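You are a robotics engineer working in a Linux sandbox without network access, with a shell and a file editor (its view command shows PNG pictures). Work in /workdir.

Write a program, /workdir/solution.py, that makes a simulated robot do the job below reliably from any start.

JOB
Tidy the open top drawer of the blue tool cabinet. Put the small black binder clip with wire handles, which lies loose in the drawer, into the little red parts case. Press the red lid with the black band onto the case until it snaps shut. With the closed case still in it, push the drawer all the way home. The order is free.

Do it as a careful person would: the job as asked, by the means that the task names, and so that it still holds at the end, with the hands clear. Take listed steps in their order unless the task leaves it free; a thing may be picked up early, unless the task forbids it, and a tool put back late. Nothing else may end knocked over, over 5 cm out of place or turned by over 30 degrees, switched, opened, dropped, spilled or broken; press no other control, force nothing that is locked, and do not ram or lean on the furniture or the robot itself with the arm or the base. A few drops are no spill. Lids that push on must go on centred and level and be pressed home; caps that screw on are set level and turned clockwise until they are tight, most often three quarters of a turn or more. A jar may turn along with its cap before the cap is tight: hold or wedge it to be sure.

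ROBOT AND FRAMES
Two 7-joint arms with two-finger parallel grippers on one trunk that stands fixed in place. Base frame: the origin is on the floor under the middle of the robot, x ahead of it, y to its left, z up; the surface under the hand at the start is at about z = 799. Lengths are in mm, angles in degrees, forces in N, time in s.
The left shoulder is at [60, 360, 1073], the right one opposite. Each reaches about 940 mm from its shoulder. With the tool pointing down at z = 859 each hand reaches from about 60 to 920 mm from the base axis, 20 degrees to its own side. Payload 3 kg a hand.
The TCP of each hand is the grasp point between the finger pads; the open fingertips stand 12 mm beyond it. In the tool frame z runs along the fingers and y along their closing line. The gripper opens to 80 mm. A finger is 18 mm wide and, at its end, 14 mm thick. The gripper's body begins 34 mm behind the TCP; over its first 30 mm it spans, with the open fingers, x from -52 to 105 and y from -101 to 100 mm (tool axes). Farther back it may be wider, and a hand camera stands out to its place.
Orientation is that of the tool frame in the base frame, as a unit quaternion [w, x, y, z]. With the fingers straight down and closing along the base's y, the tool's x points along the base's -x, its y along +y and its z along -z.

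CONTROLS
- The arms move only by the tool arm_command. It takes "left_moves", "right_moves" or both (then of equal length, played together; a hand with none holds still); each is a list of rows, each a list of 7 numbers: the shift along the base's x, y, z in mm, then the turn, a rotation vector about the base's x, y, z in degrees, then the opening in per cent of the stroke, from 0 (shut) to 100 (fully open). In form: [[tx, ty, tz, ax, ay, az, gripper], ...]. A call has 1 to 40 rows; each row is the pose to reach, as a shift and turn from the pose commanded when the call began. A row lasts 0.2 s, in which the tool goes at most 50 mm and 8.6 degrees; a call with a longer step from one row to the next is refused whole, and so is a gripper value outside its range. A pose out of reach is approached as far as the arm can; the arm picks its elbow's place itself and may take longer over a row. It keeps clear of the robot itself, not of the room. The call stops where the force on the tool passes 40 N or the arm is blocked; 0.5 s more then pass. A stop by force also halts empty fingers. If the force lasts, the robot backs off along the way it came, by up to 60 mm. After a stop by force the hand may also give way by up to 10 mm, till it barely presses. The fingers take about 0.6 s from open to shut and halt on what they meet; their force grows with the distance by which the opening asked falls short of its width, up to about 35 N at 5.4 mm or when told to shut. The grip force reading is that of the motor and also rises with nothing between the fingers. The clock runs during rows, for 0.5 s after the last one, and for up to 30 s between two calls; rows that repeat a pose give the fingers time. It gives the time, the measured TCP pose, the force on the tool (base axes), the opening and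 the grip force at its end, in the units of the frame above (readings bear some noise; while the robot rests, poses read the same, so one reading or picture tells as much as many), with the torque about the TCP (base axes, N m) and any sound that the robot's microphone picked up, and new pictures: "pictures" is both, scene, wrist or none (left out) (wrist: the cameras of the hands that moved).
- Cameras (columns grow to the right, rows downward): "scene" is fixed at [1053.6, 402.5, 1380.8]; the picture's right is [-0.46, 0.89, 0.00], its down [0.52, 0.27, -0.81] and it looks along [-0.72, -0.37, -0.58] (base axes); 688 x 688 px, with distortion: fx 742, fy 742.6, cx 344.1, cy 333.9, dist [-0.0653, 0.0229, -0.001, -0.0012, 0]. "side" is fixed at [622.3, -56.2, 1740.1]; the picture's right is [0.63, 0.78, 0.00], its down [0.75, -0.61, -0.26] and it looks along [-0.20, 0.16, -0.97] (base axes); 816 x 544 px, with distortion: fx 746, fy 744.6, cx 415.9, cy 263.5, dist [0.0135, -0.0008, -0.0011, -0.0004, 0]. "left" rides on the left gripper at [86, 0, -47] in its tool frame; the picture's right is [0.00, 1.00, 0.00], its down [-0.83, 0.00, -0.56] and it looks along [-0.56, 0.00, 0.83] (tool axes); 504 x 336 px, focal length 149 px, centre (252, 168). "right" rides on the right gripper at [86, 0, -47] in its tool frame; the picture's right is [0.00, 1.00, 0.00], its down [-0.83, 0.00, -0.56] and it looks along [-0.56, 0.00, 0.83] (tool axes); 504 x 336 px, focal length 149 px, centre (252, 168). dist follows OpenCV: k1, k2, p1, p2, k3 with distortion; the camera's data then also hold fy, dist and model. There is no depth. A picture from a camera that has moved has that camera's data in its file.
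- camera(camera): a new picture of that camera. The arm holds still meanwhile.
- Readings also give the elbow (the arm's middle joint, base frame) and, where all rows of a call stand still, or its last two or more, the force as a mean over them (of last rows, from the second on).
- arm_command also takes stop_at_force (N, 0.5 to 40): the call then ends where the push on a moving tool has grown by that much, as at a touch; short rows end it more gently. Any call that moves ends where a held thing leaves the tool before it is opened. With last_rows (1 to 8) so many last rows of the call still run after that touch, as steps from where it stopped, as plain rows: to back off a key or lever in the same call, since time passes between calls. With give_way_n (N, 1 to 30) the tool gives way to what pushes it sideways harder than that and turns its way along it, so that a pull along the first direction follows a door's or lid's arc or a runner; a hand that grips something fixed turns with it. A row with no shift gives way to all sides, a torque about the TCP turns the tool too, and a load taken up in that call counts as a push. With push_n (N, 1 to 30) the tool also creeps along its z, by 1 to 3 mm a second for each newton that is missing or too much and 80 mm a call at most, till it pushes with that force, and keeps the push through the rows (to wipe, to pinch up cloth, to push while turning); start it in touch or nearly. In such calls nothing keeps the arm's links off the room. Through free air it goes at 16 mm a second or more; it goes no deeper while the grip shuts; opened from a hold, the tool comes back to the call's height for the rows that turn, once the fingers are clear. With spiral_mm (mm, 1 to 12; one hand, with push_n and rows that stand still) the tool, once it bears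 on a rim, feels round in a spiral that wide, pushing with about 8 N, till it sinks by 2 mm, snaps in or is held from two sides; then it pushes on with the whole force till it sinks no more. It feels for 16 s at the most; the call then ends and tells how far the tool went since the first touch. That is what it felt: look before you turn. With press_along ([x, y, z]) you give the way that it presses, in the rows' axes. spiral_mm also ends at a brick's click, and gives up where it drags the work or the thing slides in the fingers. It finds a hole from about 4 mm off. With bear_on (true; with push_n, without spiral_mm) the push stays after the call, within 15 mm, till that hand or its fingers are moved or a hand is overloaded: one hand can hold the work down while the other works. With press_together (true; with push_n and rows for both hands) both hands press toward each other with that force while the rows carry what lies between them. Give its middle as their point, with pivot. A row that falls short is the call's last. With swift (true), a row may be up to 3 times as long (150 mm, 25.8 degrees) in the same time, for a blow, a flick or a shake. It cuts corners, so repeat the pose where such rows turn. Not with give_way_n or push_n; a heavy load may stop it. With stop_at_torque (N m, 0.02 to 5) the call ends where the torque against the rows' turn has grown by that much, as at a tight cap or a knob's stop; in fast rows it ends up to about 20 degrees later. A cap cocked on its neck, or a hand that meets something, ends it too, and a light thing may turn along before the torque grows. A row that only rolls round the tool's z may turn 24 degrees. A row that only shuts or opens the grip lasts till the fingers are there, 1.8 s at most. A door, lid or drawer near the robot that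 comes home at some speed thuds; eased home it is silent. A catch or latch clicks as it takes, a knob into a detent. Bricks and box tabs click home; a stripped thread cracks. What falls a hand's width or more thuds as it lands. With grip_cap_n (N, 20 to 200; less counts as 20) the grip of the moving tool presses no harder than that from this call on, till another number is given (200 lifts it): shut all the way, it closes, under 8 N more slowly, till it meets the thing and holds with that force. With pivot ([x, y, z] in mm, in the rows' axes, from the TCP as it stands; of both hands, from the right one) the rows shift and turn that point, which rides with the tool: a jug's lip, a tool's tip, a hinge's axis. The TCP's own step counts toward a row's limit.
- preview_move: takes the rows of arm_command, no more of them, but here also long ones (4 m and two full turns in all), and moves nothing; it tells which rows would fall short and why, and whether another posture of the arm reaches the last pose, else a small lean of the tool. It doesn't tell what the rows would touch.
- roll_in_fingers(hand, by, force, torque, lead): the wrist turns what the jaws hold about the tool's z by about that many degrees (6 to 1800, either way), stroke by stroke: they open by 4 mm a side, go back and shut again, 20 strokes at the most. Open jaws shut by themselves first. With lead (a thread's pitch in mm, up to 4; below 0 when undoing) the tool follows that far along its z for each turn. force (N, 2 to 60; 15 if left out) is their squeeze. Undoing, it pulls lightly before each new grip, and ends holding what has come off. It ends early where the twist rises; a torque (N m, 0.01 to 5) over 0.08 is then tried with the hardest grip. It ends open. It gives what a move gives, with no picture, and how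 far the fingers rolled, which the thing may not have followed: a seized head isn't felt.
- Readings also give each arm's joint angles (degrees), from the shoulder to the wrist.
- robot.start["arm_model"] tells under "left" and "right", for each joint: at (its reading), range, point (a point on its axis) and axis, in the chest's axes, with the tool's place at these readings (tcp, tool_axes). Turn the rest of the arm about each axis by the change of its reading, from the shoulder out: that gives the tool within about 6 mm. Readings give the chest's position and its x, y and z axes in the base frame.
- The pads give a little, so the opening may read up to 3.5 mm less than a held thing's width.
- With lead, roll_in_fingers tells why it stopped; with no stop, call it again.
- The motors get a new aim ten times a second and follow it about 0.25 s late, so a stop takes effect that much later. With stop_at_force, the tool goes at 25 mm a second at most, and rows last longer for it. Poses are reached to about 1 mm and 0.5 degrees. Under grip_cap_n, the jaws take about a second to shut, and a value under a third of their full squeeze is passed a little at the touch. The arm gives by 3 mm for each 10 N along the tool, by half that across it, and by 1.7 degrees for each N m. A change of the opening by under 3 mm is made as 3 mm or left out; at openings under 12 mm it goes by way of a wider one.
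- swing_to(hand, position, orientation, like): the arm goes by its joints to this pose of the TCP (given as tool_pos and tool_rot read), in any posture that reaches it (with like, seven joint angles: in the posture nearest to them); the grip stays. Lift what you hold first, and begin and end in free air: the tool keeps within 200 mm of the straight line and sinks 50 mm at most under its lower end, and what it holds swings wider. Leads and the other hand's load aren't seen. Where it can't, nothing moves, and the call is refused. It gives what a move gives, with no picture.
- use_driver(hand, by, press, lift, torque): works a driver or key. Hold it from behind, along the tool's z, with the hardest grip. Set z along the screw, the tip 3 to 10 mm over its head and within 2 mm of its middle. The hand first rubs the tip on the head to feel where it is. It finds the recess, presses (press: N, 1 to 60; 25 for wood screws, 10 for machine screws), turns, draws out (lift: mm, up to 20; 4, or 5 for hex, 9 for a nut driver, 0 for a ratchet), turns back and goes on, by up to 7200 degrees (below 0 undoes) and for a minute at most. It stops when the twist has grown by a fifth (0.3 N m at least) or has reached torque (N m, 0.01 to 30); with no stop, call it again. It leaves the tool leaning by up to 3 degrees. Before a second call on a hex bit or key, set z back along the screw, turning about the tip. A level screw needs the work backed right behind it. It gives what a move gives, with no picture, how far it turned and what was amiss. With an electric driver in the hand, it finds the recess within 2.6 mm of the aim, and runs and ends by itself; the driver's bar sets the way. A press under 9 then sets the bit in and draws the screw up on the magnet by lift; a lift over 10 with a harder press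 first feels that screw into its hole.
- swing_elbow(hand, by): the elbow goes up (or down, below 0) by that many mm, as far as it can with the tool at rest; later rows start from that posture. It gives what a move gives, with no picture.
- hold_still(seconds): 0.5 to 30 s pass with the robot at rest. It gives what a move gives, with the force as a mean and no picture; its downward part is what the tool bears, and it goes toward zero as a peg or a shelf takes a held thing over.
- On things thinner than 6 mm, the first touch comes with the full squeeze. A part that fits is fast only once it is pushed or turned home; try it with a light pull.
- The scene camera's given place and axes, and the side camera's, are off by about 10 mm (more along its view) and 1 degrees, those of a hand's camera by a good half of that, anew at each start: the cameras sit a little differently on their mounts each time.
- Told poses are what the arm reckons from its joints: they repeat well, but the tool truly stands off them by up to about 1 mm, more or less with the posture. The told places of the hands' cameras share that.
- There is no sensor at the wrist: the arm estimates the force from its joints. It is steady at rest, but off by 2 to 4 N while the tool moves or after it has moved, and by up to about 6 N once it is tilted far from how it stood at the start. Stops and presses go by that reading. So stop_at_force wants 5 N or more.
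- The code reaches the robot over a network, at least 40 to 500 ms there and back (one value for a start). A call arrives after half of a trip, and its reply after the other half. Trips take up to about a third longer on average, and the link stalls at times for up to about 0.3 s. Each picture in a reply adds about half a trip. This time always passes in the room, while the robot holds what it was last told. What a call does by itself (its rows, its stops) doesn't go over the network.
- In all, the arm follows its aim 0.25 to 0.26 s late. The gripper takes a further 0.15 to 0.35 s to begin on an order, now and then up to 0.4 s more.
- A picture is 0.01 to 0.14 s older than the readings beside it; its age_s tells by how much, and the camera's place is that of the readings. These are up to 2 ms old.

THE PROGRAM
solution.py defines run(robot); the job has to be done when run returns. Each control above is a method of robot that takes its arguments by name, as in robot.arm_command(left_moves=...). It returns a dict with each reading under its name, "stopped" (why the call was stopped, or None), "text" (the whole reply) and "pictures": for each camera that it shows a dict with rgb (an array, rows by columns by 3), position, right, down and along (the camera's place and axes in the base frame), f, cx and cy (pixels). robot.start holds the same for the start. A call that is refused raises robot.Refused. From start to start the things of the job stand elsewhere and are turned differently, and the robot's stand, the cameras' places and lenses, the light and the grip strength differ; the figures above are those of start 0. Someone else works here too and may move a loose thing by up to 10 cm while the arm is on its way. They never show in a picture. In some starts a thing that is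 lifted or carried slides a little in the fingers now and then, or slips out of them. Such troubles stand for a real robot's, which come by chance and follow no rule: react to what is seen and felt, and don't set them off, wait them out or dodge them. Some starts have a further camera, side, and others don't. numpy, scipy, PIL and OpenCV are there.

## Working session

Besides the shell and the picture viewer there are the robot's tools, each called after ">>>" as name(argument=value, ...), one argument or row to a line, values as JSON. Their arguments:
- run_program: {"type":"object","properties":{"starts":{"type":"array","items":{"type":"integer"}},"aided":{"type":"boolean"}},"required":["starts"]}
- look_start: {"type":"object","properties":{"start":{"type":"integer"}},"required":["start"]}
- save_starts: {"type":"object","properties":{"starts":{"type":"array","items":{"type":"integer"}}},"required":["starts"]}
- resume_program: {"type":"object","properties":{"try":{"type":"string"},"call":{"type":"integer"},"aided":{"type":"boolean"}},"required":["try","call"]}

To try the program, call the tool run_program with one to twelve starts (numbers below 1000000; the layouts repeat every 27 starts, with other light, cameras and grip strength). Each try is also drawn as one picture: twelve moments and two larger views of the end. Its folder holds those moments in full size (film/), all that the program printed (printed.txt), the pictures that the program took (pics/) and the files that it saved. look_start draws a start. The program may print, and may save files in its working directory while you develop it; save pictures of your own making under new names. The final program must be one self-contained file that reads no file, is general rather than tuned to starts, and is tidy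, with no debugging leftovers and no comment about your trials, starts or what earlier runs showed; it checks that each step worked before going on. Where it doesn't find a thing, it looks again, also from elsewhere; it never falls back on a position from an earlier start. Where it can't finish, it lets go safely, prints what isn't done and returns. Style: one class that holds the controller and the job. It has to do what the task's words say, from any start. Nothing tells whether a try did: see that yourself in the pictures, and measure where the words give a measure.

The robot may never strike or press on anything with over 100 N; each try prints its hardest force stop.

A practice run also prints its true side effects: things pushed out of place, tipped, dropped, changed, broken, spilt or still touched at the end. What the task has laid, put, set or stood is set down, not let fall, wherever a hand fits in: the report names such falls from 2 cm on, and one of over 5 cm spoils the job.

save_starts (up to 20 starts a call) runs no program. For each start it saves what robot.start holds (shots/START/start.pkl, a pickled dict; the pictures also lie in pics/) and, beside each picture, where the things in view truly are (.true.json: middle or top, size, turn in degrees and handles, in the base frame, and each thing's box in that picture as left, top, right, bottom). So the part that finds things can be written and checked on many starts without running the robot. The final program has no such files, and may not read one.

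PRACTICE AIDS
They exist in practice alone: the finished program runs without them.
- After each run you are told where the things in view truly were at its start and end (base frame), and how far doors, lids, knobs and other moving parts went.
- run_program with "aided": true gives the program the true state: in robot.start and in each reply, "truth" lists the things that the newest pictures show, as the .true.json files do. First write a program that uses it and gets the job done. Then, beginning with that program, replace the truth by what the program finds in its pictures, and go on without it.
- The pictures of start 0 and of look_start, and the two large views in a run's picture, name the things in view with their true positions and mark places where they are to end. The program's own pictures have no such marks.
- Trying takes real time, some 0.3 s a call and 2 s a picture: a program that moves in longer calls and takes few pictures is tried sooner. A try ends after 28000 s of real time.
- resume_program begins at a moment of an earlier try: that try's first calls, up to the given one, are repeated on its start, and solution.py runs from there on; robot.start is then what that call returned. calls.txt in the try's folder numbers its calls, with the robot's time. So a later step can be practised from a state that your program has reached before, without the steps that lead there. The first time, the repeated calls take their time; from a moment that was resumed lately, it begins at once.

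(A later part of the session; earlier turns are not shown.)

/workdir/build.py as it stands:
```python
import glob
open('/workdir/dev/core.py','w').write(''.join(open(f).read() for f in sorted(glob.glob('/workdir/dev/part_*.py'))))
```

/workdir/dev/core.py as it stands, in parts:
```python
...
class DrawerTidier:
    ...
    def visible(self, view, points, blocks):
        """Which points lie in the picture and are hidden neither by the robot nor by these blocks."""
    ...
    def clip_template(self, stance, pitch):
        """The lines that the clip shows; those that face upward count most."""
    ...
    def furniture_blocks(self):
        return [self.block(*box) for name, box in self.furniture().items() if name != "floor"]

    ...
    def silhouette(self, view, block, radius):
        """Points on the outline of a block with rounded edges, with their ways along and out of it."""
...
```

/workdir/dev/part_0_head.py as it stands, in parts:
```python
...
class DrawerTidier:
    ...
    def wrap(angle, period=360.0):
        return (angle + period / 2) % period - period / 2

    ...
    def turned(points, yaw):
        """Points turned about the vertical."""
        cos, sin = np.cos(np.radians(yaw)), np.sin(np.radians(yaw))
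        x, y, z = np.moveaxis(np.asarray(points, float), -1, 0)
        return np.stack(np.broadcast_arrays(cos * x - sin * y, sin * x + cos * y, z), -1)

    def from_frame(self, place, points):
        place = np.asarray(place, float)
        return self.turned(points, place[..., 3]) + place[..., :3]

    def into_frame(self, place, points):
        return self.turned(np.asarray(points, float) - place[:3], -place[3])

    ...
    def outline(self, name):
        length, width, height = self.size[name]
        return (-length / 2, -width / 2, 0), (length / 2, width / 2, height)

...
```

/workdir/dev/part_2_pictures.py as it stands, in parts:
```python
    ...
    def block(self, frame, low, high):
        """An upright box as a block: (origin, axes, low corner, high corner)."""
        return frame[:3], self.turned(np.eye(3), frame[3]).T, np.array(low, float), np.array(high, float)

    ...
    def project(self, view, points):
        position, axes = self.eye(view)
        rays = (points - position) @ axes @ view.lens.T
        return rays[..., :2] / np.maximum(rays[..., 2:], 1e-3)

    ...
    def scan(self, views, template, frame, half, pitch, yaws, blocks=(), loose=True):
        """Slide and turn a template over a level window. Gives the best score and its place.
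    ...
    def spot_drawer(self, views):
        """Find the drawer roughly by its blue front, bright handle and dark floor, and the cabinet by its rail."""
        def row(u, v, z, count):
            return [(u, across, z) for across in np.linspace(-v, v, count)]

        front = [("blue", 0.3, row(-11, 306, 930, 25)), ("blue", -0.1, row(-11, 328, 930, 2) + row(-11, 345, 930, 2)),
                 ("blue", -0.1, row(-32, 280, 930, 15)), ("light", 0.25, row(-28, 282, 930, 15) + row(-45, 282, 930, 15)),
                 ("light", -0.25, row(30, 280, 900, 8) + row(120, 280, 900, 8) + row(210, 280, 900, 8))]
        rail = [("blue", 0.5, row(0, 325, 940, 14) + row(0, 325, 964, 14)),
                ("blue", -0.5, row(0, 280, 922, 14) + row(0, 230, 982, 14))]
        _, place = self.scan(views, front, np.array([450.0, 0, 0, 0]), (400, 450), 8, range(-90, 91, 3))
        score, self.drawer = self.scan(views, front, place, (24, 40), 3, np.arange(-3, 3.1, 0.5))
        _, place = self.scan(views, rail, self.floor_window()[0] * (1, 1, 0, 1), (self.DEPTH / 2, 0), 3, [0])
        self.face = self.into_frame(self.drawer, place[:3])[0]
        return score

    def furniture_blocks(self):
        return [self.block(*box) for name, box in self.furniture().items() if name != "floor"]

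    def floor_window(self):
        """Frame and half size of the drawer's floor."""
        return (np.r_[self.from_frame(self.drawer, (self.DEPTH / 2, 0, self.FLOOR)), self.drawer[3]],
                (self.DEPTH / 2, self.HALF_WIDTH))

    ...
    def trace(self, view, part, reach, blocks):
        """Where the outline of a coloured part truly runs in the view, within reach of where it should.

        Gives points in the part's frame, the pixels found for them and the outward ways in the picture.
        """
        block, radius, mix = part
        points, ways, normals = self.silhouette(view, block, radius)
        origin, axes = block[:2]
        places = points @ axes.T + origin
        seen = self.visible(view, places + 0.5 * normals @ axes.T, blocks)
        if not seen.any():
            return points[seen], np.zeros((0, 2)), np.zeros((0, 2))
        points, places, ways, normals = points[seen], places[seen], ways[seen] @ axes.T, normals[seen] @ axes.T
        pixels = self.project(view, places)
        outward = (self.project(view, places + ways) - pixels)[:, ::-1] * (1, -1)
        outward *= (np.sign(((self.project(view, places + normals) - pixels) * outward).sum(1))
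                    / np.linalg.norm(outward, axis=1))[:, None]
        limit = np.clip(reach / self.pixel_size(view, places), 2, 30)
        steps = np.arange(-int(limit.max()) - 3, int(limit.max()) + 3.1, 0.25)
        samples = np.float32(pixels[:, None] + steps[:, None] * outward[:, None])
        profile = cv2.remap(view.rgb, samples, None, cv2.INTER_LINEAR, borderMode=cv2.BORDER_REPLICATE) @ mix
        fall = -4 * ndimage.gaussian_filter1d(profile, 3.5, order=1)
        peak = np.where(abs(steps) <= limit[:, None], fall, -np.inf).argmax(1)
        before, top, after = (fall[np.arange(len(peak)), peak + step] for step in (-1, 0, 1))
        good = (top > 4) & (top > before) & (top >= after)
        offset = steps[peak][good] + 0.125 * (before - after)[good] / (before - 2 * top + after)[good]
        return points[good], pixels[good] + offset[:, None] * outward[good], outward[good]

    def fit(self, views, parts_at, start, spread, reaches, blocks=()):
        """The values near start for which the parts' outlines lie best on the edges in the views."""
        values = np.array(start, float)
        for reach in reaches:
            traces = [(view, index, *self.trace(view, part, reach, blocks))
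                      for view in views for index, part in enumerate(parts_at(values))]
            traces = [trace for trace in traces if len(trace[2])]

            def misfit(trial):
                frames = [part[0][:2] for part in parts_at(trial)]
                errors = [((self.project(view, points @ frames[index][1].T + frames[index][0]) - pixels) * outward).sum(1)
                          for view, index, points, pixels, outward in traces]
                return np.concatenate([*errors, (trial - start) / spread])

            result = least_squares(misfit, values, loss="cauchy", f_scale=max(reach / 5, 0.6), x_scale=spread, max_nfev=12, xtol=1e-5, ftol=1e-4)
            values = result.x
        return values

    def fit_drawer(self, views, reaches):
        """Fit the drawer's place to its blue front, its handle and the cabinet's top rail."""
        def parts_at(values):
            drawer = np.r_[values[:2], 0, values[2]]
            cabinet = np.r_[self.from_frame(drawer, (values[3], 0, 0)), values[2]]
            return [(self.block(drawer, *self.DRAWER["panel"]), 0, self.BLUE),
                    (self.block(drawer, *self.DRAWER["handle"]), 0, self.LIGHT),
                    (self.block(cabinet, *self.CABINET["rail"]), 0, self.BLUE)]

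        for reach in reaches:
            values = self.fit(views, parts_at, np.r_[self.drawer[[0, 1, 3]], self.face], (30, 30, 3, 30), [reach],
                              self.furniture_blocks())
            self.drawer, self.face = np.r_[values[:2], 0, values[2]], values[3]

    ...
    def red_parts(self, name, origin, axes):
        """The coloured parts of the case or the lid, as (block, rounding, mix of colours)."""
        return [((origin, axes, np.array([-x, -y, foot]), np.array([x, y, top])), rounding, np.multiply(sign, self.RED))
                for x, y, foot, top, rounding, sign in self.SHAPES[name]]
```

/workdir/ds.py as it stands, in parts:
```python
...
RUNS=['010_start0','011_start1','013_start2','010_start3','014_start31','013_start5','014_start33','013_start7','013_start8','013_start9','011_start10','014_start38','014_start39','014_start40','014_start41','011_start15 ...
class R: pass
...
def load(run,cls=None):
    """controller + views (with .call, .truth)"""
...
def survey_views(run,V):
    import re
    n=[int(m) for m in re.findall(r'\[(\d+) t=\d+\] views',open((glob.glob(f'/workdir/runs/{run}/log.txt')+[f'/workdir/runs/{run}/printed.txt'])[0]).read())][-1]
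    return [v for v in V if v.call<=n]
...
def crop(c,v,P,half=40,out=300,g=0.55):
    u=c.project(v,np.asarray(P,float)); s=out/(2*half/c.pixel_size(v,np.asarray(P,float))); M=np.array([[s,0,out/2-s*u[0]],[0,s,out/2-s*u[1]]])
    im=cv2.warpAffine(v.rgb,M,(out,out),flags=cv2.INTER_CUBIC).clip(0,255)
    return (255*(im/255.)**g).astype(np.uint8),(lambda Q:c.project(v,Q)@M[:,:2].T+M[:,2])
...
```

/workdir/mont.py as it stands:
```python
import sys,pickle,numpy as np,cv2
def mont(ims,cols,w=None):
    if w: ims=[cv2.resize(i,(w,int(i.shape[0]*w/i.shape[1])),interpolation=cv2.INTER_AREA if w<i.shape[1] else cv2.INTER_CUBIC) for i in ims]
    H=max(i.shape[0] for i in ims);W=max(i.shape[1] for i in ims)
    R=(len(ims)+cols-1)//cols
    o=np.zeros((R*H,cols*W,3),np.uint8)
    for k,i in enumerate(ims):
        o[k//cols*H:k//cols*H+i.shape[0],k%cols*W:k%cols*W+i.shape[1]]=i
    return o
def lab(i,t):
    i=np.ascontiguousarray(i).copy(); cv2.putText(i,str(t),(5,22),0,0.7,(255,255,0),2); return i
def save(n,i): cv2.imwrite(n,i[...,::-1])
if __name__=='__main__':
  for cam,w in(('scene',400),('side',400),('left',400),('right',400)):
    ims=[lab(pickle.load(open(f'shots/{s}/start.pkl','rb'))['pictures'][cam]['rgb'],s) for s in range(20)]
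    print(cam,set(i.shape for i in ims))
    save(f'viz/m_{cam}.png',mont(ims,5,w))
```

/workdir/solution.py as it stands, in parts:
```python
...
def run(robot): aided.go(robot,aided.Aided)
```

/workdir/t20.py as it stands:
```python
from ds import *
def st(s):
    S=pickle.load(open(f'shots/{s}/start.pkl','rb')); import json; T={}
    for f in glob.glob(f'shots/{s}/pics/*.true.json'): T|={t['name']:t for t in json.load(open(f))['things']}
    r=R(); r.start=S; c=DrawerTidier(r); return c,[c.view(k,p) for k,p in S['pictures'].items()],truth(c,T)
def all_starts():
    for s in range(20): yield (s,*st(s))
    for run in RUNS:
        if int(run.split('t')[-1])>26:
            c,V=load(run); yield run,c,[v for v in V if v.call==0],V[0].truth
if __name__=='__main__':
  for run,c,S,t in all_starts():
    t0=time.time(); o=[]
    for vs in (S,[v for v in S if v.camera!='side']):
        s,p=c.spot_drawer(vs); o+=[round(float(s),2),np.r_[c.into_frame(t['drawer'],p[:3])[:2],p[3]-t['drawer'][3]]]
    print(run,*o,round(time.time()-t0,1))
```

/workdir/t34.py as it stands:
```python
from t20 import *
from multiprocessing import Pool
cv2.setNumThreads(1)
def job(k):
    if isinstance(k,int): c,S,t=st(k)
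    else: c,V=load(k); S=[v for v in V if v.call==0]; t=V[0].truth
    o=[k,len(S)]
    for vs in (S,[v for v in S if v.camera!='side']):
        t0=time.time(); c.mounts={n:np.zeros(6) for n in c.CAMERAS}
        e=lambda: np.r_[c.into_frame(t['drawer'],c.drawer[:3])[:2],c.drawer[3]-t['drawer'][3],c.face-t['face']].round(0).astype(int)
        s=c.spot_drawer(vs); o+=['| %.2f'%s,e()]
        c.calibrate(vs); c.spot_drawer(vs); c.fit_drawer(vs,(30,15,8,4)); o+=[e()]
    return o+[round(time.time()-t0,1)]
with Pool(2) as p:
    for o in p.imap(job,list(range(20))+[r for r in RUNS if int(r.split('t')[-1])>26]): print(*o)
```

View /workdir/viz/a.png

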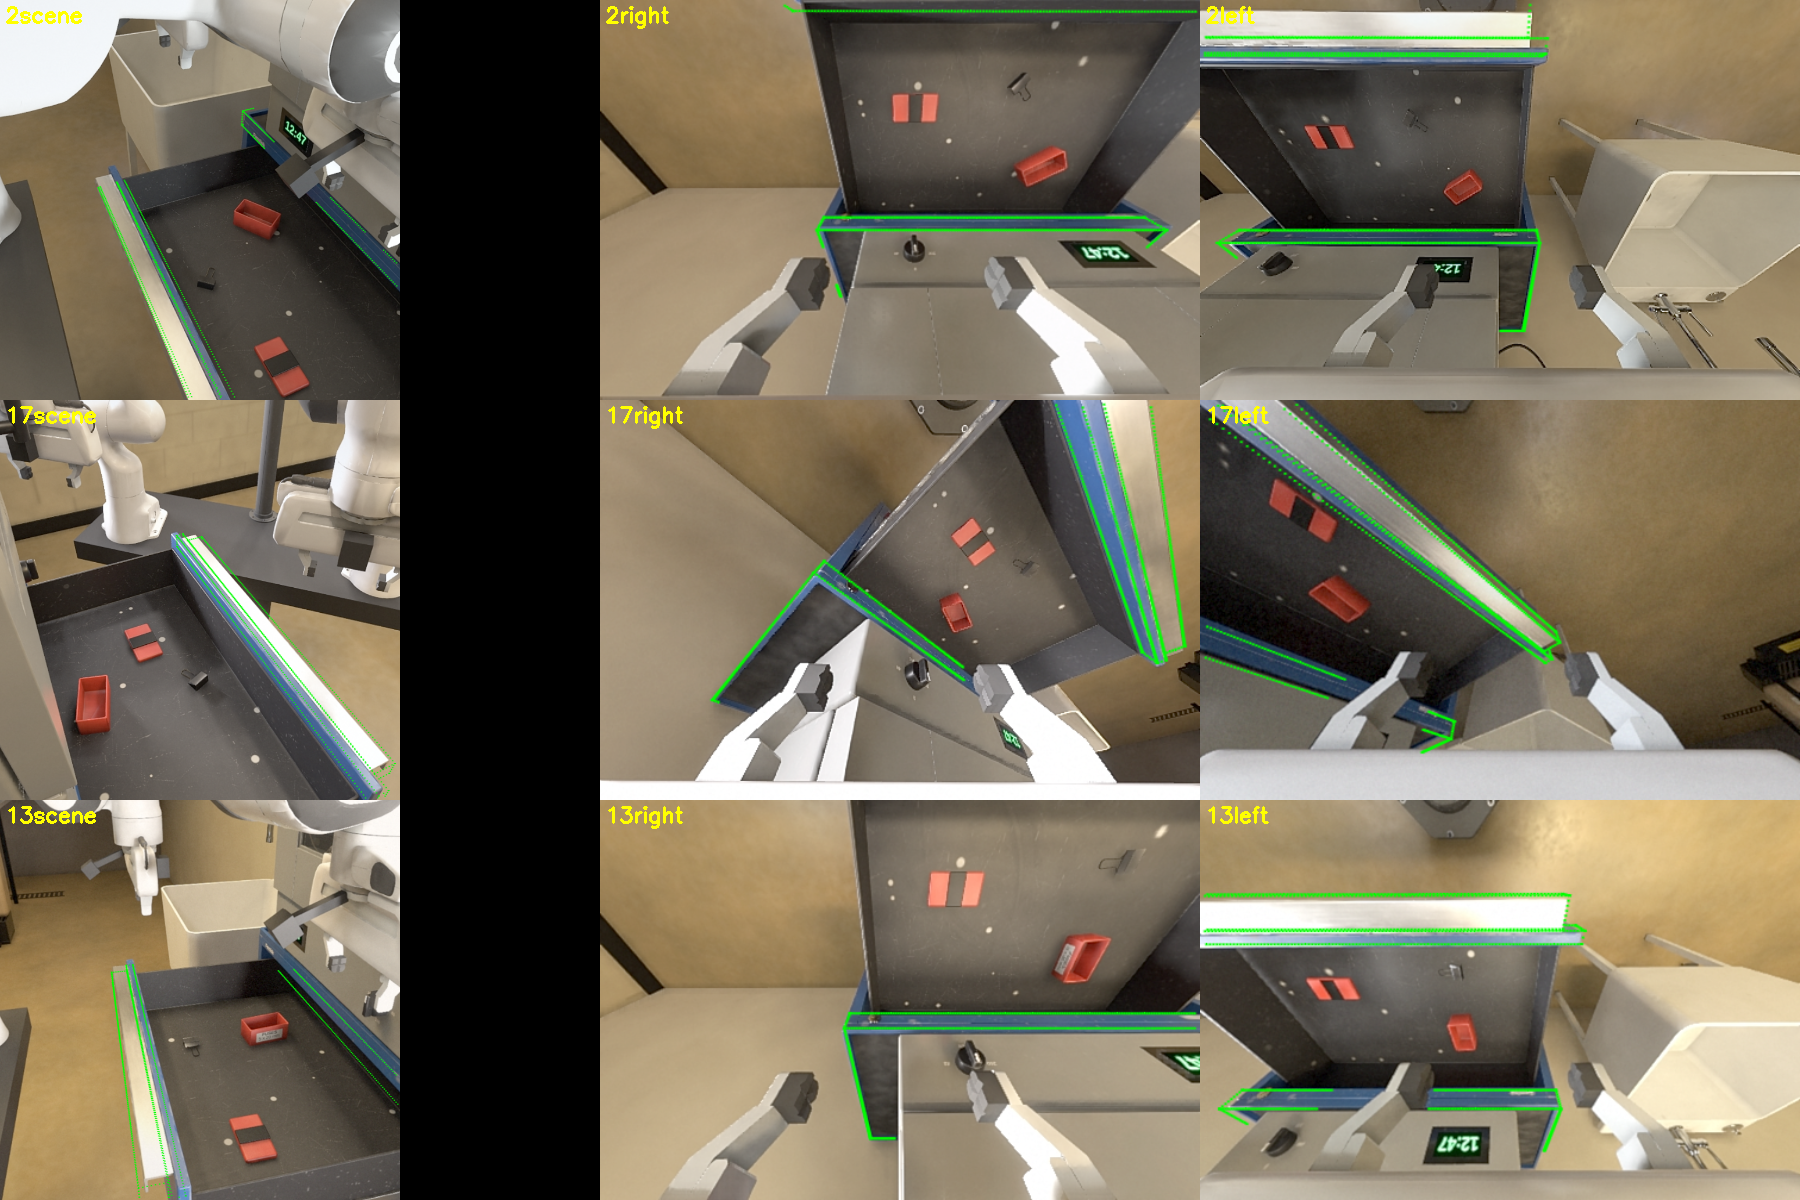

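```bash
cd /workdir && python3 - <<'E'
p='dev/part_2_pictures.py'; s=open(p).read()
a=s.index("        _, place = self.scan(views, rail, self.floor_window()"); b=s.index('    def furniture_blocks')
s=s[:a]+'''        opened = np.r_[self.from_frame(self.drawer, (0.7 * self.DEPTH, 0, 0)), self.drawer[3]]
        _, place = self.scan(views, rail, opened, (0.3 * self.DEPTH, 0), 3, [0])
        self.face = self.into_frame(self.drawer, place[:3])[0]
        ends = [(cue, sign, row(u, half - sign * inset, z, 2)) for sign, inset in product((1, -1), (6, 16))
                for cue, u, half, z in (("blue", -11, 315, 930), ("light", -35, 291, 927), ("blue", self.face, 339, 952))]
        _, self.drawer = self.scan(views, ends, self.drawer, (3, 110), 3, [0])
        return score

'''+s[b:]
open(p,'w').write(s)
E
python3 build.py; sed -i 's/(30,15,8,4)/(15,8,4)/' t34.py; python3 t34.py
```

```text
0 4 | 0.68 [  7  -6   0 -10] [ 1  0  0 -4] | 0.68 [  7  -6   0 -10] [ 1  2  0 -5] 1.6
1 4 | 0.65 [ 12   3   2 -10] [ 3  4  0 -3] | 0.62 [11  2  2 -7] [ 4  6  0 -5] 1.5
2 4 | 0.64 [ 9  7 -1 -7] [1 2 0 1] | 0.55 [ 6  3 -2 -7] [0 1 0 1] 3.7
3 4 | 0.74 [ 10 -10   0  -1] [ 3 -2  0  0] | 0.73 [ 7 -1  0 -1] [ 3 -1  0  2] 3.4
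4 4 | 0.36 [ 16 -16   0 -19] [-1 -1  0  0] | 0.51 [ 13   2  -1 -13] [-2 -2  0  1] 1.3
5 4 | 0.53 [ 2  1  0 -1] [-1 -5  0  1] | 0.40 [ 2  8  0 -1] [-1 -6  0  1] 1.3
6 4 | 0.65 [ 7  7 -2 -7] [ 0 -1  0  1] | 0.67 [ 1  4 -2 -1] [ 0 -1  0  2] 1.1
7 4 | 0.68 [ 3  6 -1  8] [0 4 0 3] | 0.67 [ 4  6 -1  8] [-1  2  0  5] 1.0
8 4 | 0.60 [ 7  3  2 -7] [0 2 0 2] | 0.64 [ 7  3  2 -7] [0 0 0 2] 1.2
9 4 | 0.76 [10  1  0 -4] [ 0 -2  0  1] | 0.75 [  4   1   0 -10] [ 0 -2  0  1] 1.3
10 4 | 0.65 [  8  -2   1 -13] [-1 -1  0  0] | 0.60 [  8  -2   1 -13] [-1 -2  0  1] 1.1
11 4 | 0.72 [ 4 -2  1 -7] [-3 -1  0 -1] | 0.70 [  4  -7   1 -10] [-4 -1  0 -2] 1.0
12 4 | 0.74 [  5  -2   0 -10] [ 1 -1  0 -1] | 0.71 [ 5 -5  0 -7] [ 1  0  0 -1] 1.3
13 4 | 0.60 [ 8 -3  0 -4] [ 2 -1  0  1] | 0.65 [10 -3  0 -7] [ 2 -1  0  1] 1.2
14 4 | 0.79 [ 4 -2  0  8] [-1  0  0  3] | 0.78 [ 4 -2  1  2] [-1 -1  0  6] 1.6
15 4 | 0.74 [  4   9  -1 -10] [3 5 0 0] | 0.73 [ 10   5   0 -10] [4 5 0 0] 1.4
16 4 | 0.66 [ 3 -2  0 -4] [0 2 0 0] | 0.65 [ 6 -3  0 -7] [ 1  2  0 -1] 1.4
17 4 | 0.75 [ 3 -5  0  8] [2 3 0 1] | 0.75 [  3 -10   0  -1] [1 2 0 1] 1.2
18 4 | 0.48 [ 10   2   0 -16] [-2 -6  0  2] | 0.59 [ 14   1   0 -19] [-2 -6  0  2] 1.3
19 4 | 0.68 [ 12 -11   2  -7] [-1  0  0  2] | 0.70 [ 12 -11   2 -10] [0 0 0 2] 1.4
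014_start31 4 | 0.40 [-11 -20   0   8] [-3 -2  0  2] | 0.50 [ -8 -25   1  11] [-5 -2  0  3] 1.1
014_start33 4 | 0.66 [ 7 16 -2 -7] [-2  4  0  4] | 0.68 [ 7 16 -2 -7] [-2  4  0  3] 1.1
014_start38 4 | 0.65 [ 9  1  0 -1] [ 7  1  0 -1] | 0.61 [ 9  7  0 -1] [11  2  0 -3] 1.4
014_start39 4 | 0.78 [  6  10   0 -16] [ 0  6  0 -1] | 0.74 [  6  13   0 -16] [ 1  6  0 -2] 1.4
014_start40 4 | 0.47 [ 4  0 -2 -4] [ 5 -1  0  0] | 0.53 [ 10   0   0 -10] [ 6 -1  0 -1] 1.3
014_start41 4 | 0.49 [14 -1  0 -7] [2 2 0 2] | 0.46 [14 -1  0 -7] [2 1 0 1] 1.4
014_start43 4 | 0.68 [ 7 -8  2 -1] [ 1 -1  0  0] | 0.66 [ 9 -8  2 -1] [ 1 -2  0  0] 2.8
014_start45 4 | 0.66 [ 3  7  0 -7] [-2  2  0  0] | 0.62 [  6  19   2 -16] [-2  3  0 -1] 2.8
```

```bash
cd /workdir && cat > t36.py <<'E'
from ds import *
from multiprocessing import Pool
cv2.setNumThreads(1)
M=pickle.load(open('mounts.pkl','rb'))
def job(run):
    c,V=load(run); t=V[0].truth; S=survey_views(run,V)
    c.mounts,c.marks=M[run]; c.drawer=t['drawer']; c.face=t['face']; B=c.furniture_blocks(); out=[]
    rng=np.random.default_rng(0)
    for v in V[len(S):]:
        T=v.truth; p=T['clip'].copy(); tilt=T['clipT']['tilt']
        if v.camera not in c.HANDS or p[2]>801.5 or np.linalg.norm((p-T['case'])[:2])<30: continue
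        p[2]=799; d=np.linalg.norm(v.position-p[:3])
        if d>190 or not c.visible(v,p[None,:3]+[0,0,5],B)[0]: continue
        c.drawer=T['drawer']; c.face=T['face']; B=c.furniture_blocks()
        r=[]
        for st in c.STANCES:
            s,q=c.scan([v],c.clip_template(st,2),np.r_[p[:3],c.drawer[3]],(55,55),2,range(0,360,10),B)
            s2,q2=c.scan([v],c.clip_template(st,1),q,(4,4),1,range(-10,11,2),B)
            r+=[s,s2,*c.into_frame(p,q2[:3])[:2],c.wrap(q2[3]-p[3])]
        # background: same window size at a place 70 off
        bg=[]
        for a in range(0,360,90):
            q=p+np.r_[c.turned((65,0,0),a),0]; u=c.into_frame(c.drawer,q[:3])
            if u[0]>20 and abs(u[1])<280: bg.append(c.scan([v],c.clip_template('lying',2),q,(14,14),2,range(-20,21,10),B)[0])
        out.append((run[4:],v.call,int(d),tilt,*r,max(bg)))
    return out
with Pool(2) as p: R=sum(p.map(job,RUNS),[])
for r in R: print('%s %d d%d t%d | %.2f %.2f (%.0f %.0f %.0f) | %.2f %.2f (%.0f %.0f %.0f) | %.2f %.2f (%.0f %.0f %.0f) | bg %.2f'%r)
E
time python3 t36.py > o36.txt; wc -l o36.txt; awk 'NR%2==0' o36.txt | head -70
```

```text
233 o36.txt
start0 31 d127 t0 | 0.23 0.22 (-1 6 7) | 0.28 0.36 (-19 14 -75) | 0.29 0.31 (-19 10 19) | bg 0.09
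start0 41 d178 t0 | 0.34 0.47 (1 -0 -2) | 0.29 0.36 (1 -24 2) | 0.19 0.23 (5 -3 -154) | bg 0.10
start1 47 d147 t0 | 0.45 0.56 (1 -2 -1) | 0.38 0.45 (-13 -27 11) | 0.36 0.42 (-2 -24 -99) | bg 0.05
start1 55 d133 t0 | 0.47 0.63 (0 -0 1) | 0.37 0.42 (-11 -27 -1) | 0.30 0.40 (-6 -22 -99) | bg 0.04
start1 59 d137 t0 | 0.27 0.36 (1 -1 -1) | 0.26 0.32 (-0 -31 175) | 0.21 0.27 (-10 -30 -99) | bg 0.04
start2 41 d147 t0 | 0.37 0.58 (1 1 -2) | 0.28 0.32 (-3 -3 80) | 0.24 0.26 (-4 -1 156) | bg 0.06
start3 32 d134 t0 | 0.10 0.21 (-2 -2 1) | 0.15 0.09 (-50 29 -145) | 0.14 0.04 (58 -11 -163) | bg 0.04
start3 40 d142 t0 | 0.30 0.46 (-2 -2 4) | 0.19 0.23 (-0 -23 -178) | 0.18 0.22 (9 -5 88) | bg 0.05
start31 30 d152 t0 | 0.39 0.45 (2 0 -3) | 0.31 0.37 (15 -24 -1) | 0.29 0.28 (7 -21 -101) | bg 0.09
start31 38 d139 t0 | 0.48 0.58 (1 0 0) | 0.25 0.36 (11 -23 -176) | 0.29 0.31 (10 -21 -100) | bg 0.05
start31 42 d152 t0 | 0.23 0.34 (-0 -0 4) | 0.33 0.43 (1 -28 -2) | 0.24 0.25 (8 -30 94) | bg 0.05
start31 52 d143 t0 | 0.21 0.35 (1 1 -4) | 0.25 0.30 (2 -17 2) | 0.15 0.23 (70 27 70) | bg 0.04
start5 45 d134 t0 | 0.19 0.31 (0 -0 0) | 0.22 0.21 (17 30 -180) | 0.16 0.19 (12 31 86) | bg 0.08
start5 53 d133 t0 | 0.42 0.43 (1 1 0) | 0.19 0.26 (-33 -24 176) | 0.23 0.28 (-25 -25 76) | bg 0.07
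start5 57 d137 t0 | 0.39 0.49 (0 1 -2) | 0.38 0.45 (-1 -28 176) | 0.28 0.35 (-11 -26 -100) | bg 0.05
start33 34 d137 t0 | 0.28 0.32 (-0 0 0) | 0.28 0.34 (-0 -30 -6) | 0.26 0.32 (-11 -28 -108) | bg 0.05
start8 42 d113 t0 | 0.20 0.38 (0 -0 3) | 0.16 0.20 (43 -4 139) | 0.17 0.25 (6 15 -151) | bg 0.05
start9 46 d138 t0 | 0.36 0.52 (1 -1 -1) | 0.38 0.41 (0 -29 -1) | 0.21 0.21 (9 -28 87) | bg 0.08
start9 49 d172 t0 | 0.34 0.49 (-0 -1 3) | 0.39 0.41 (1 -28 1) | 0.21 0.19 (10 -28 91) | bg 0.10
start9 54 d145 t0 | 0.35 0.43 (-0 -1 1) | 0.27 0.37 (18 -29 177) | 0.27 0.32 (8 -24 97) | bg 0.08
start9 62 d134 t0 | 0.27 0.34 (-1 -0 1) | 0.18 0.31 (26 -25 179) | 0.20 0.24 (16 -25 -83) | bg 0.04
start9 66 d138 t0 | 0.34 0.49 (0 -0 -1) | 0.31 0.40 (-1 -30 175) | 0.23 0.26 (11 -30 103) | bg 0.07
start10 29 d110 t0 | 0.29 0.39 (-2 -1 -1) | 0.22 0.30 (30 -30 -171) | 0.18 0.18 (-67 -22 93) | bg 0.09
start10 37 d164 t0 | 0.46 0.55 (-0 -2 2) | 0.34 0.48 (0 -17 178) | 0.22 0.25 (11 -26 96) | bg 0.09
start38 39 d153 t0 | 0.23 0.35 (0 -0 -4) | 0.13 0.22 (10 -6 178) | 0.16 0.23 (17 0 -14) | bg 0.05
start38 47 d128 t0 | 0.17 0.31 (-1 0 2) | 0.13 0.23 (28 -11 68) | 0.15 0.26 (-50 21 84) | bg 0.06
start38 51 d113 t0 | 0.23 0.35 (-1 1 4) | 0.16 0.11 (42 -6 126) | 0.18 0.23 (-6 16 158) | bg 0.05
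start38 56 d137 t97 | 0.31 0.46 (-0 -11 179) | 0.33 0.43 (0 -0 -3) | 0.19 0.26 (-11 12 -83) | bg 0.05
start38 59 d184 t97 | 0.32 0.28 (0 -14 -177) | 0.26 0.34 (1 16 3) | 0.23 0.31 (15 11 1) | bg 0.07
start38 66 d177 t166 | 0.34 0.48 (0 -0 -179) | 0.34 0.42 (-0 27 1) | 0.23 0.26 (11 24 83) | bg 0.06
start38 71 d135 t166 | 0.33 0.50 (-1 -0 179) | 0.21 0.29 (1 -8 -97) | 0.22 0.28 (1 -2 177) | bg 0.03
start38 78 d158 t166 | 0.30 0.46 (-0 1 -177) | 0.17 0.23 (-5 2 3) | 0.12 0.17 (-11 13 -99) | bg 0.04
start38 85 d171 t166 | 0.21 0.33 (-1 -0 -179) | 0.18 0.24 (-21 -1 -93) | 0.19 0.25 (-13 6 -97) | bg 0.04
start38 89 d134 t166 | 0.33 0.51 (-1 -0 -179) | 0.22 0.30 (1 -8 83) | 0.23 0.29 (2 -1 173) | bg 0.03
start38 96 d159 t166 | 0.30 0.44 (-0 1 -177) | 0.15 0.21 (-5 2 1) | 0.13 0.21 (3 -1 171) | bg 0.04
start38 103 d171 t166 | 0.17 0.27 (-1 2 -179) | 0.18 0.20 (-19 -5 -75) | 0.19 0.24 (-13 6 -97) | bg 0.03
start38 107 d135 t166 | 0.31 0.51 (0 -0 179) | 0.21 0.30 (1 -9 85) | 0.21 0.28 (1 -2 177) | bg 0.03
start38 114 d159 t166 | 0.29 0.43 (-0 1 -177) | 0.17 0.23 (-6 2 -179) | 0.14 0.21 (3 -1 171) | bg 0.03
start38 121 d171 t166 | 0.19 0.31 (-1 1 179) | 0.18 0.22 (-19 -4 -75) | 0.18 0.24 (-13 6 -97) | bg 0.03
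start38 125 d135 t166 | 0.32 0.47 (0 -0 -177) | 0.22 0.29 (1 -8 -95) | 0.23 0.29 (1 -2 179) | bg 0.03
start38 132 d159 t166 | 0.28 0.42 (1 1 179) | 0.18 0.23 (-6 3 1) | 0.12 0.21 (3 -1 171) | bg 0.04
start38 139 d171 t166 | 0.20 0.33 (0 -1 -177) | 0.17 0.21 (-21 -8 -77) | 0.19 0.25 (-13 6 -97) | bg 0.03
start38 143 d135 t166 | 0.33 0.50 (0 -0 -177) | 0.22 0.30 (1 -8 -95) | 0.23 0.28 (2 -1 173) | bg 0.03
start38 150 d159 t166 | 0.30 0.47 (-0 1 -179) | 0.16 0.20 (-6 2 1) | 0.12 0.20 (2 -0 171) | bg 0.04
start38 157 d171 t166 | 0.20 0.31 (0 -0 -177) | 0.18 0.20 (-20 -7 -75) | 0.16 0.23 (-14 6 -97) | bg 0.04
start38 161 d135 t166 | 0.32 0.50 (-1 -0 -179) | 0.22 0.30 (1 -8 85) | 0.22 0.29 (2 -1 173) | bg 0.03
start38 168 d159 t166 | 0.29 0.44 (-0 1 -177) | 0.19 0.26 (-6 2 -179) | 0.12 0.17 (-11 13 -99) | bg 0.03
start38 175 d172 t166 | 0.19 0.29 (0 -0 -177) | 0.19 0.21 (-19 -4 -75) | 0.19 0.24 (-13 6 -97) | bg 0.04
start38 179 d134 t166 | 0.33 0.49 (-1 -0 -179) | 0.22 0.30 (1 -8 -95) | 0.23 0.29 (1 -2 177) | bg 0.03
start38 186 d159 t166 | 0.29 0.43 (-0 1 -177) | 0.18 0.23 (-5 2 1) | 0.13 0.21 (2 -0 171) | bg 0.03
start38 193 d171 t166 | 0.18 0.28 (-1 1 179) | 0.18 0.23 (-21 -1 87) | 0.18 0.24 (-13 6 -97) | bg 0.04
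start38 197 d135 t166 | 0.32 0.49 (-1 -0 -179) | 0.21 0.29 (1 -8 -97) | 0.20 0.28 (2 -1 173) | bg 0.03
start38 204 d158 t166 | 0.29 0.44 (-0 1 -177) | 0.18 0.24 (-5 2 1) | 0.14 0.21 (3 -1 167) | bg 0.03
start38 211 d172 t166 | 0.21 0.33 (0 -0 -177) | 0.19 0.22 (-19 -4 -75) | 0.19 0.25 (-13 5 -97) | bg 0.04
start38 215 d135 t166 | 0.32 0.52 (-1 -0 179) | 0.21 0.30 (1 -8 -95) | 0.21 0.27 (1 -3 177) | bg 0.03
start38 222 d159 t166 | 0.30 0.43 (-0 1 -179) | 0.18 0.23 (-6 2 1) | 0.14 0.21 (4 0 171) | bg 0.04
start38 229 d171 t166 | 0.19 0.30 (-1 1 -179) | 0.19 0.23 (-22 -1 -95) | 0.19 0.24 (-14 6 -97) | bg 0.04
start38 233 d135 t166 | 0.32 0.52 (-1 -0 179) | 0.20 0.30 (1 -9 85) | 0.20 0.26 (2 -1 173) | bg 0.03
start38 240 d158 t166 | 0.29 0.43 (0 -0 -179) | 0.17 0.22 (-8 1 1) | 0.13 0.22 (2 -0 173) | bg 0.04
start38 247 d171 t166 | 0.17 0.25 (-1 1 -179) | 0.17 0.19 (-19 -5 -75) | 0.19 0.23 (-16 5 -93) | bg 0.03
start39 36 d123 t0 | 0.44 0.58 (0 0 -2) | 0.31 0.42 (8 32 78) | 0.29 0.35 (-2 19 86) | bg 0.07
start39 39 d146 t0 | 0.47 0.58 (0 0 -2) | 0.27 0.35 (1 -1 174) | 0.22 0.27 (16 -2 78) | bg 0.10
start39 43 d162 t0 | 0.48 0.55 (-1 1 2) | 0.35 0.37 (1 15 -92) | 0.24 0.25 (-9 3 158) | bg 0.08
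start40 30 d151 t0 | 0.56 0.62 (2 1 -3) | 0.29 0.30 (-8 -8 -7) | 0.34 0.39 (-5 -2 5) | bg 0.08
start40 38 d136 t0 | 0.46 0.56 (1 -0 -1) | 0.25 0.28 (-8 12 87) | 0.29 0.35 (-8 1 -1) | bg 0.10
start40 42 d137 t0 | 0.38 0.43 (1 1 -1) | 0.32 0.38 (0 -29 173) | 0.27 0.33 (-10 -27 -97) | bg 0.07
start40 48 d163 t97 | 0.34 0.48 (0 21 1) | 0.41 0.39 (7 14 -75) | 0.36 0.32 (6 20 -175) | bg 0.10
start40 51 d168 t97 | 0.29 0.27 (2 17 3) | 0.54 0.59 (2 0 7) | 0.43 0.34 (3 -4 -95) | bg 0.09
start40 58 d166 t166 | 0.58 0.65 (1 0 -179) | 0.30 0.38 (18 27 -177) | 0.31 0.38 (6 1 -179) | bg 0.08
start40 62 d137 t166 | 0.45 0.57 (1 0 -179) | 0.30 0.40 (17 28 -179) | 0.24 0.23 (0 24 -95) | bg 0.09
real	1m32.943s
user	2m58.850s
sys	0m1.008s
```

```bash
cd /workdir && python3 - <<'E'
p='dev/part_2_pictures.py'; s=open(p).read()
a=s.index('    def fit(self, views'); b=s.index('    def fit_drawer')
s=s[:a]+'''    def fit(self, views, parts_at, start, spread, reaches, blocks=()):
        """The values near start for which the parts' outlines lie best on the edges in the views.

        Also tells, for each point of the outlines that is in sight, whether an edge runs through it.
        """
        def misfit(trial):
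            frames = [part[0][:2] for part in parts_at(trial)]
            errors = [((self.project(view, points @ frames[index][1].T + frames[index][0]) - pixels) * outward).sum(1)
                      for view, index, points, pixels, outward, _ in traces]
            return np.concatenate([*errors, (trial - start) / spread])

        values = np.array(start, float)
        for reach in reaches:
            traces = [(view, index, *self.trace(view, part, reach, blocks))
                      for view in views for index, part in enumerate(parts_at(values))]
            values = least_squares(misfit, values, loss="cauchy", f_scale=max(reach / 5, 0.6), x_scale=spread,
                                   max_nfev=12, xtol=1e-5, ftol=1e-4).x
        return values, np.r_[abs(misfit(values)[:-len(values)]) < 1.2, np.zeros(sum(trace[-1] for trace in traces))]

'''+s[b:]
s=s.replace('''            values = self.fit(views, parts_at, np.r_[self.drawer[[0, 1, 3]], self.face], (30, 30, 3, 30), [reach],
                              self.furniture_blocks())''','''            values, _ = self.fit(views, parts_at, np.r_[self.drawer[[0, 1, 3]], self.face], (30, 30, 3, 30), [reach],
                                 self.furniture_blocks())''')
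s=s.replace("return points[seen], np.zeros((0, 2)), np.zeros((0, 2))","return points[seen], np.zeros((0, 2)), np.zeros((0, 2)), 0")
s=s.replace("offset[:, None] * outward[good], outward[good]\n","offset[:, None] * outward[good], outward[good], (~good).sum()\n")
s=s.replace("Gives points in the part's frame, the pixels found for them and the outward ways in the picture.","Gives points in the part's frame, the pixels found for them, the outward ways in the picture\n        and the number of points in sight for which no edge was found.")
open(p,'w').write(s)
E
python3 build.py; cat > t37.py <<'E'
from ds import *
from multiprocessing import Pool
cv2.setNumThreads(1)
M=pickle.load(open('mounts.pkl','rb'))
def job(run):
    c,V=load(run); S=survey_views(run,V)
    c.mounts,c.marks=M[run]; out=[]; rng=np.random.default_rng(0)
    for v in V[:60]:
        T=v.truth
        if v.camera not in c.HANDS: continue
        c.drawer=T['drawer']; c.face=T['face']
        for n,o in (('case','lid'),('lid','case')):
            p=T[n].copy()
            if p[2]>801 or np.linalg.norm(v.position-p[:3])>260 or T['lid'][2]>801 or T['clip'][2]>820: continue
            p[2]=799; B=c.furniture_blocks()+[c.block(T[o],*c.outline(o))]
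            f=lambda q:c.fit([v],lambda x:c.red_parts(n,*c.block(np.r_[x[:2],799,x[2]],0,0)[:2]),q[[0,1,3]],(8,8,6),(10,5,2),B)
            x,h=f(p+np.r_[rng.normal(0,2,2),0,rng.normal(0,2)])
            if len(h)<12: continue
            w=[]
            for d in (25,60):
                q=p+np.r_[c.turned((d,0,0),rng.uniform(0,360)),rng.normal(0,8)]; x2,h2=f(q)
                w.append(h2.mean() if len(h2)>=12 and abs(x2-x).max()>4 else 0)
            out.append((n=='lid',np.linalg.norm(v.position-p[:3]),len(h),h.mean(),*(x[:2]-p[:2]),x[2]-p[3],*w,RUNS.index(run),v.call))
    return out
with Pool(2) as p: R=np.array(sum(p.map(job,RUNS),[]))
np.set_printoptions(precision=2)
for k in (0,1):
    r=R[R[:,0]==k]; print(len(r),'support',np.percentile(r[:,3],[0,2,10,50]),'err',np.percentile(np.hypot(r[:,4],r[:,5]),[50,90,98,100]),'yaw',np.percentile(abs(r[:,6]),[50,90,98,100]),'wrong',np.percentile(r[:,7],[50,90,98,100]),np.percentile(r[:,8],[50,90,100]))
    print(r[np.argsort(r[:,3])[:6]]); print(r[np.argsort(-np.hypot(r[:,4],r[:,5]))[:4]])
E
time python3 t37.py
```

```text
304 support [0.33 0.47 0.72 1.  ] err [0.84 1.93 4.25 9.07] yaw [0.53 1.59 3.86 7.92] wrong [0.23 0.52 0.61 0.7 ] [0.11 0.34 0.79]
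[[  0.   255.51  15.     0.33  -0.85   1.44   5.37   0.05   0.1   11.   121.  ]
 [  0.   255.58  17.     0.41   1.36  -0.69  -3.21   0.     0.32  11.   112.  ]
 [  0.   220.7   15.     0.47  -9.     1.12  -3.48   0.18   0.    14.    35.  ]
 [  0.   202.71  15.     0.47   1.78   1.04  -1.6    0.27   0.    11.   143.  ]
 [  0.   255.52  17.     0.47   0.4   -0.91  -2.13   0.38   0.16  11.    76.  ]
 [  0.   255.41  17.     0.47   0.22  -0.59  -1.05   0.17   0.    11.   103.  ]]
[[  0.   220.7   15.     0.47  -9.     1.12  -3.48   0.18   0.    14.    35.  ]
 [  0.   157.72  54.     0.67  -5.96  -4.23  -0.4    0.44   0.36   8.    53.  ]
 [  0.   152.82  36.     0.75   2.67  -6.14  -1.91   0.18   0.     8.    29.  ]
 [  0.   177.06  38.     0.74   2.29  -5.98  -1.09   0.23   0.07   8.    27.  ]]
185 support [0.43 0.55 0.68 0.79] err [1.24 2.27 2.64 6.68] yaw [0.15 0.41 0.9  5.46] wrong [0.2  0.3  0.38 0.48] [0.07 0.21 0.5 ]
[[  1.   247.75  70.     0.43  -5.29   4.09   5.46   0.2    0.26   5.    53.  ]
 [  1.   175.6   33.     0.45  -0.79  -1.16  -0.19   0.     0.5   19.    36.  ]
 [  1.   208.59  35.     0.51  -1.22  -0.46  -0.23   0.     0.     3.    32.  ]
 [  1.   180.58  70.     0.53   1.91   0.33   0.41   0.11   0.11  17.    69.  ]
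 [  1.   204.14  70.     0.56  -4.93   0.79  -0.06   0.13   0.08   4.    64.  ]
 [  1.   124.35  70.     0.57   0.31   1.19  -0.27   0.17   0.06  12.    59.  ]]
[[  1.   247.75  70.     0.43  -5.29   4.09   5.46   0.2    0.26   5.    53.  ]
 [  1.   204.14  70.     0.56  -4.93   0.79  -0.06   0.13   0.08   4.    64.  ]
 [  1.   255.53  41.     0.8    2.65   1.09   0.51   0.17   0.     7.    26.  ]
 [  1.   247.04  70.     0.83  -1.99   1.83  -0.31   0.26   0.11  12.    23.  ]]
real	0m15.247s
user	0m28.282s
sys	0m0.715s
```

```bash
cd /workdir && cat > t38.py <<'E'
from ds import *
M=pickle.load(open('mounts.pkl','rb')); o=[]
for ri,call,n in eval(sys.argv[1]):
    run=RUNS[ri]; c,V=load(run); c.mounts,c.marks=M[run]; v=[v for v in V if v.call==call and v.camera in c.HANDS][0]; T=v.truth
    c.drawer=T['drawer']; c.face=T['face']; p=T[n].copy(); p[2]=799; B=c.furniture_blocks()
    pa=lambda x:c.red_parts(n,*c.block(np.r_[x[:2],799,x[2]],0,0)[:2])
    x,h=c.fit([v],pa,p[[0,1,3]],(8,8,6),(10,5,2),B)
    im,f=crop(c,v,p[:3]+[0,0,15],75,440,0.8)
    for xx,col in ((p[[0,1,3]],(0,255,0)),(x,(0,200,255))):
      for part in pa(xx):
        P=c.silhouette(v,*part[:2])[0]@part[0][1].T+part[0][0]
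        for q in f(P): cv2.circle(im,tuple((q*16).round().astype(int)),24,col,-1,cv2.LINE_AA,4)
    o.append(lab(im,f'{run[4:]} {call} {(x-p[[0,1,3]]).round(1)} {h.mean():.2f}'))
save('viz/a.png',mont(o,4))
E
python3 t38.py "[(8,27,'case'),(8,29,'case'),(8,53,'case'),(14,35,'case'),(5,53,'lid'),(4,64,'lid'),(19,36,'lid'),(12,59,'lid')]"
```

```text
(no output)
```

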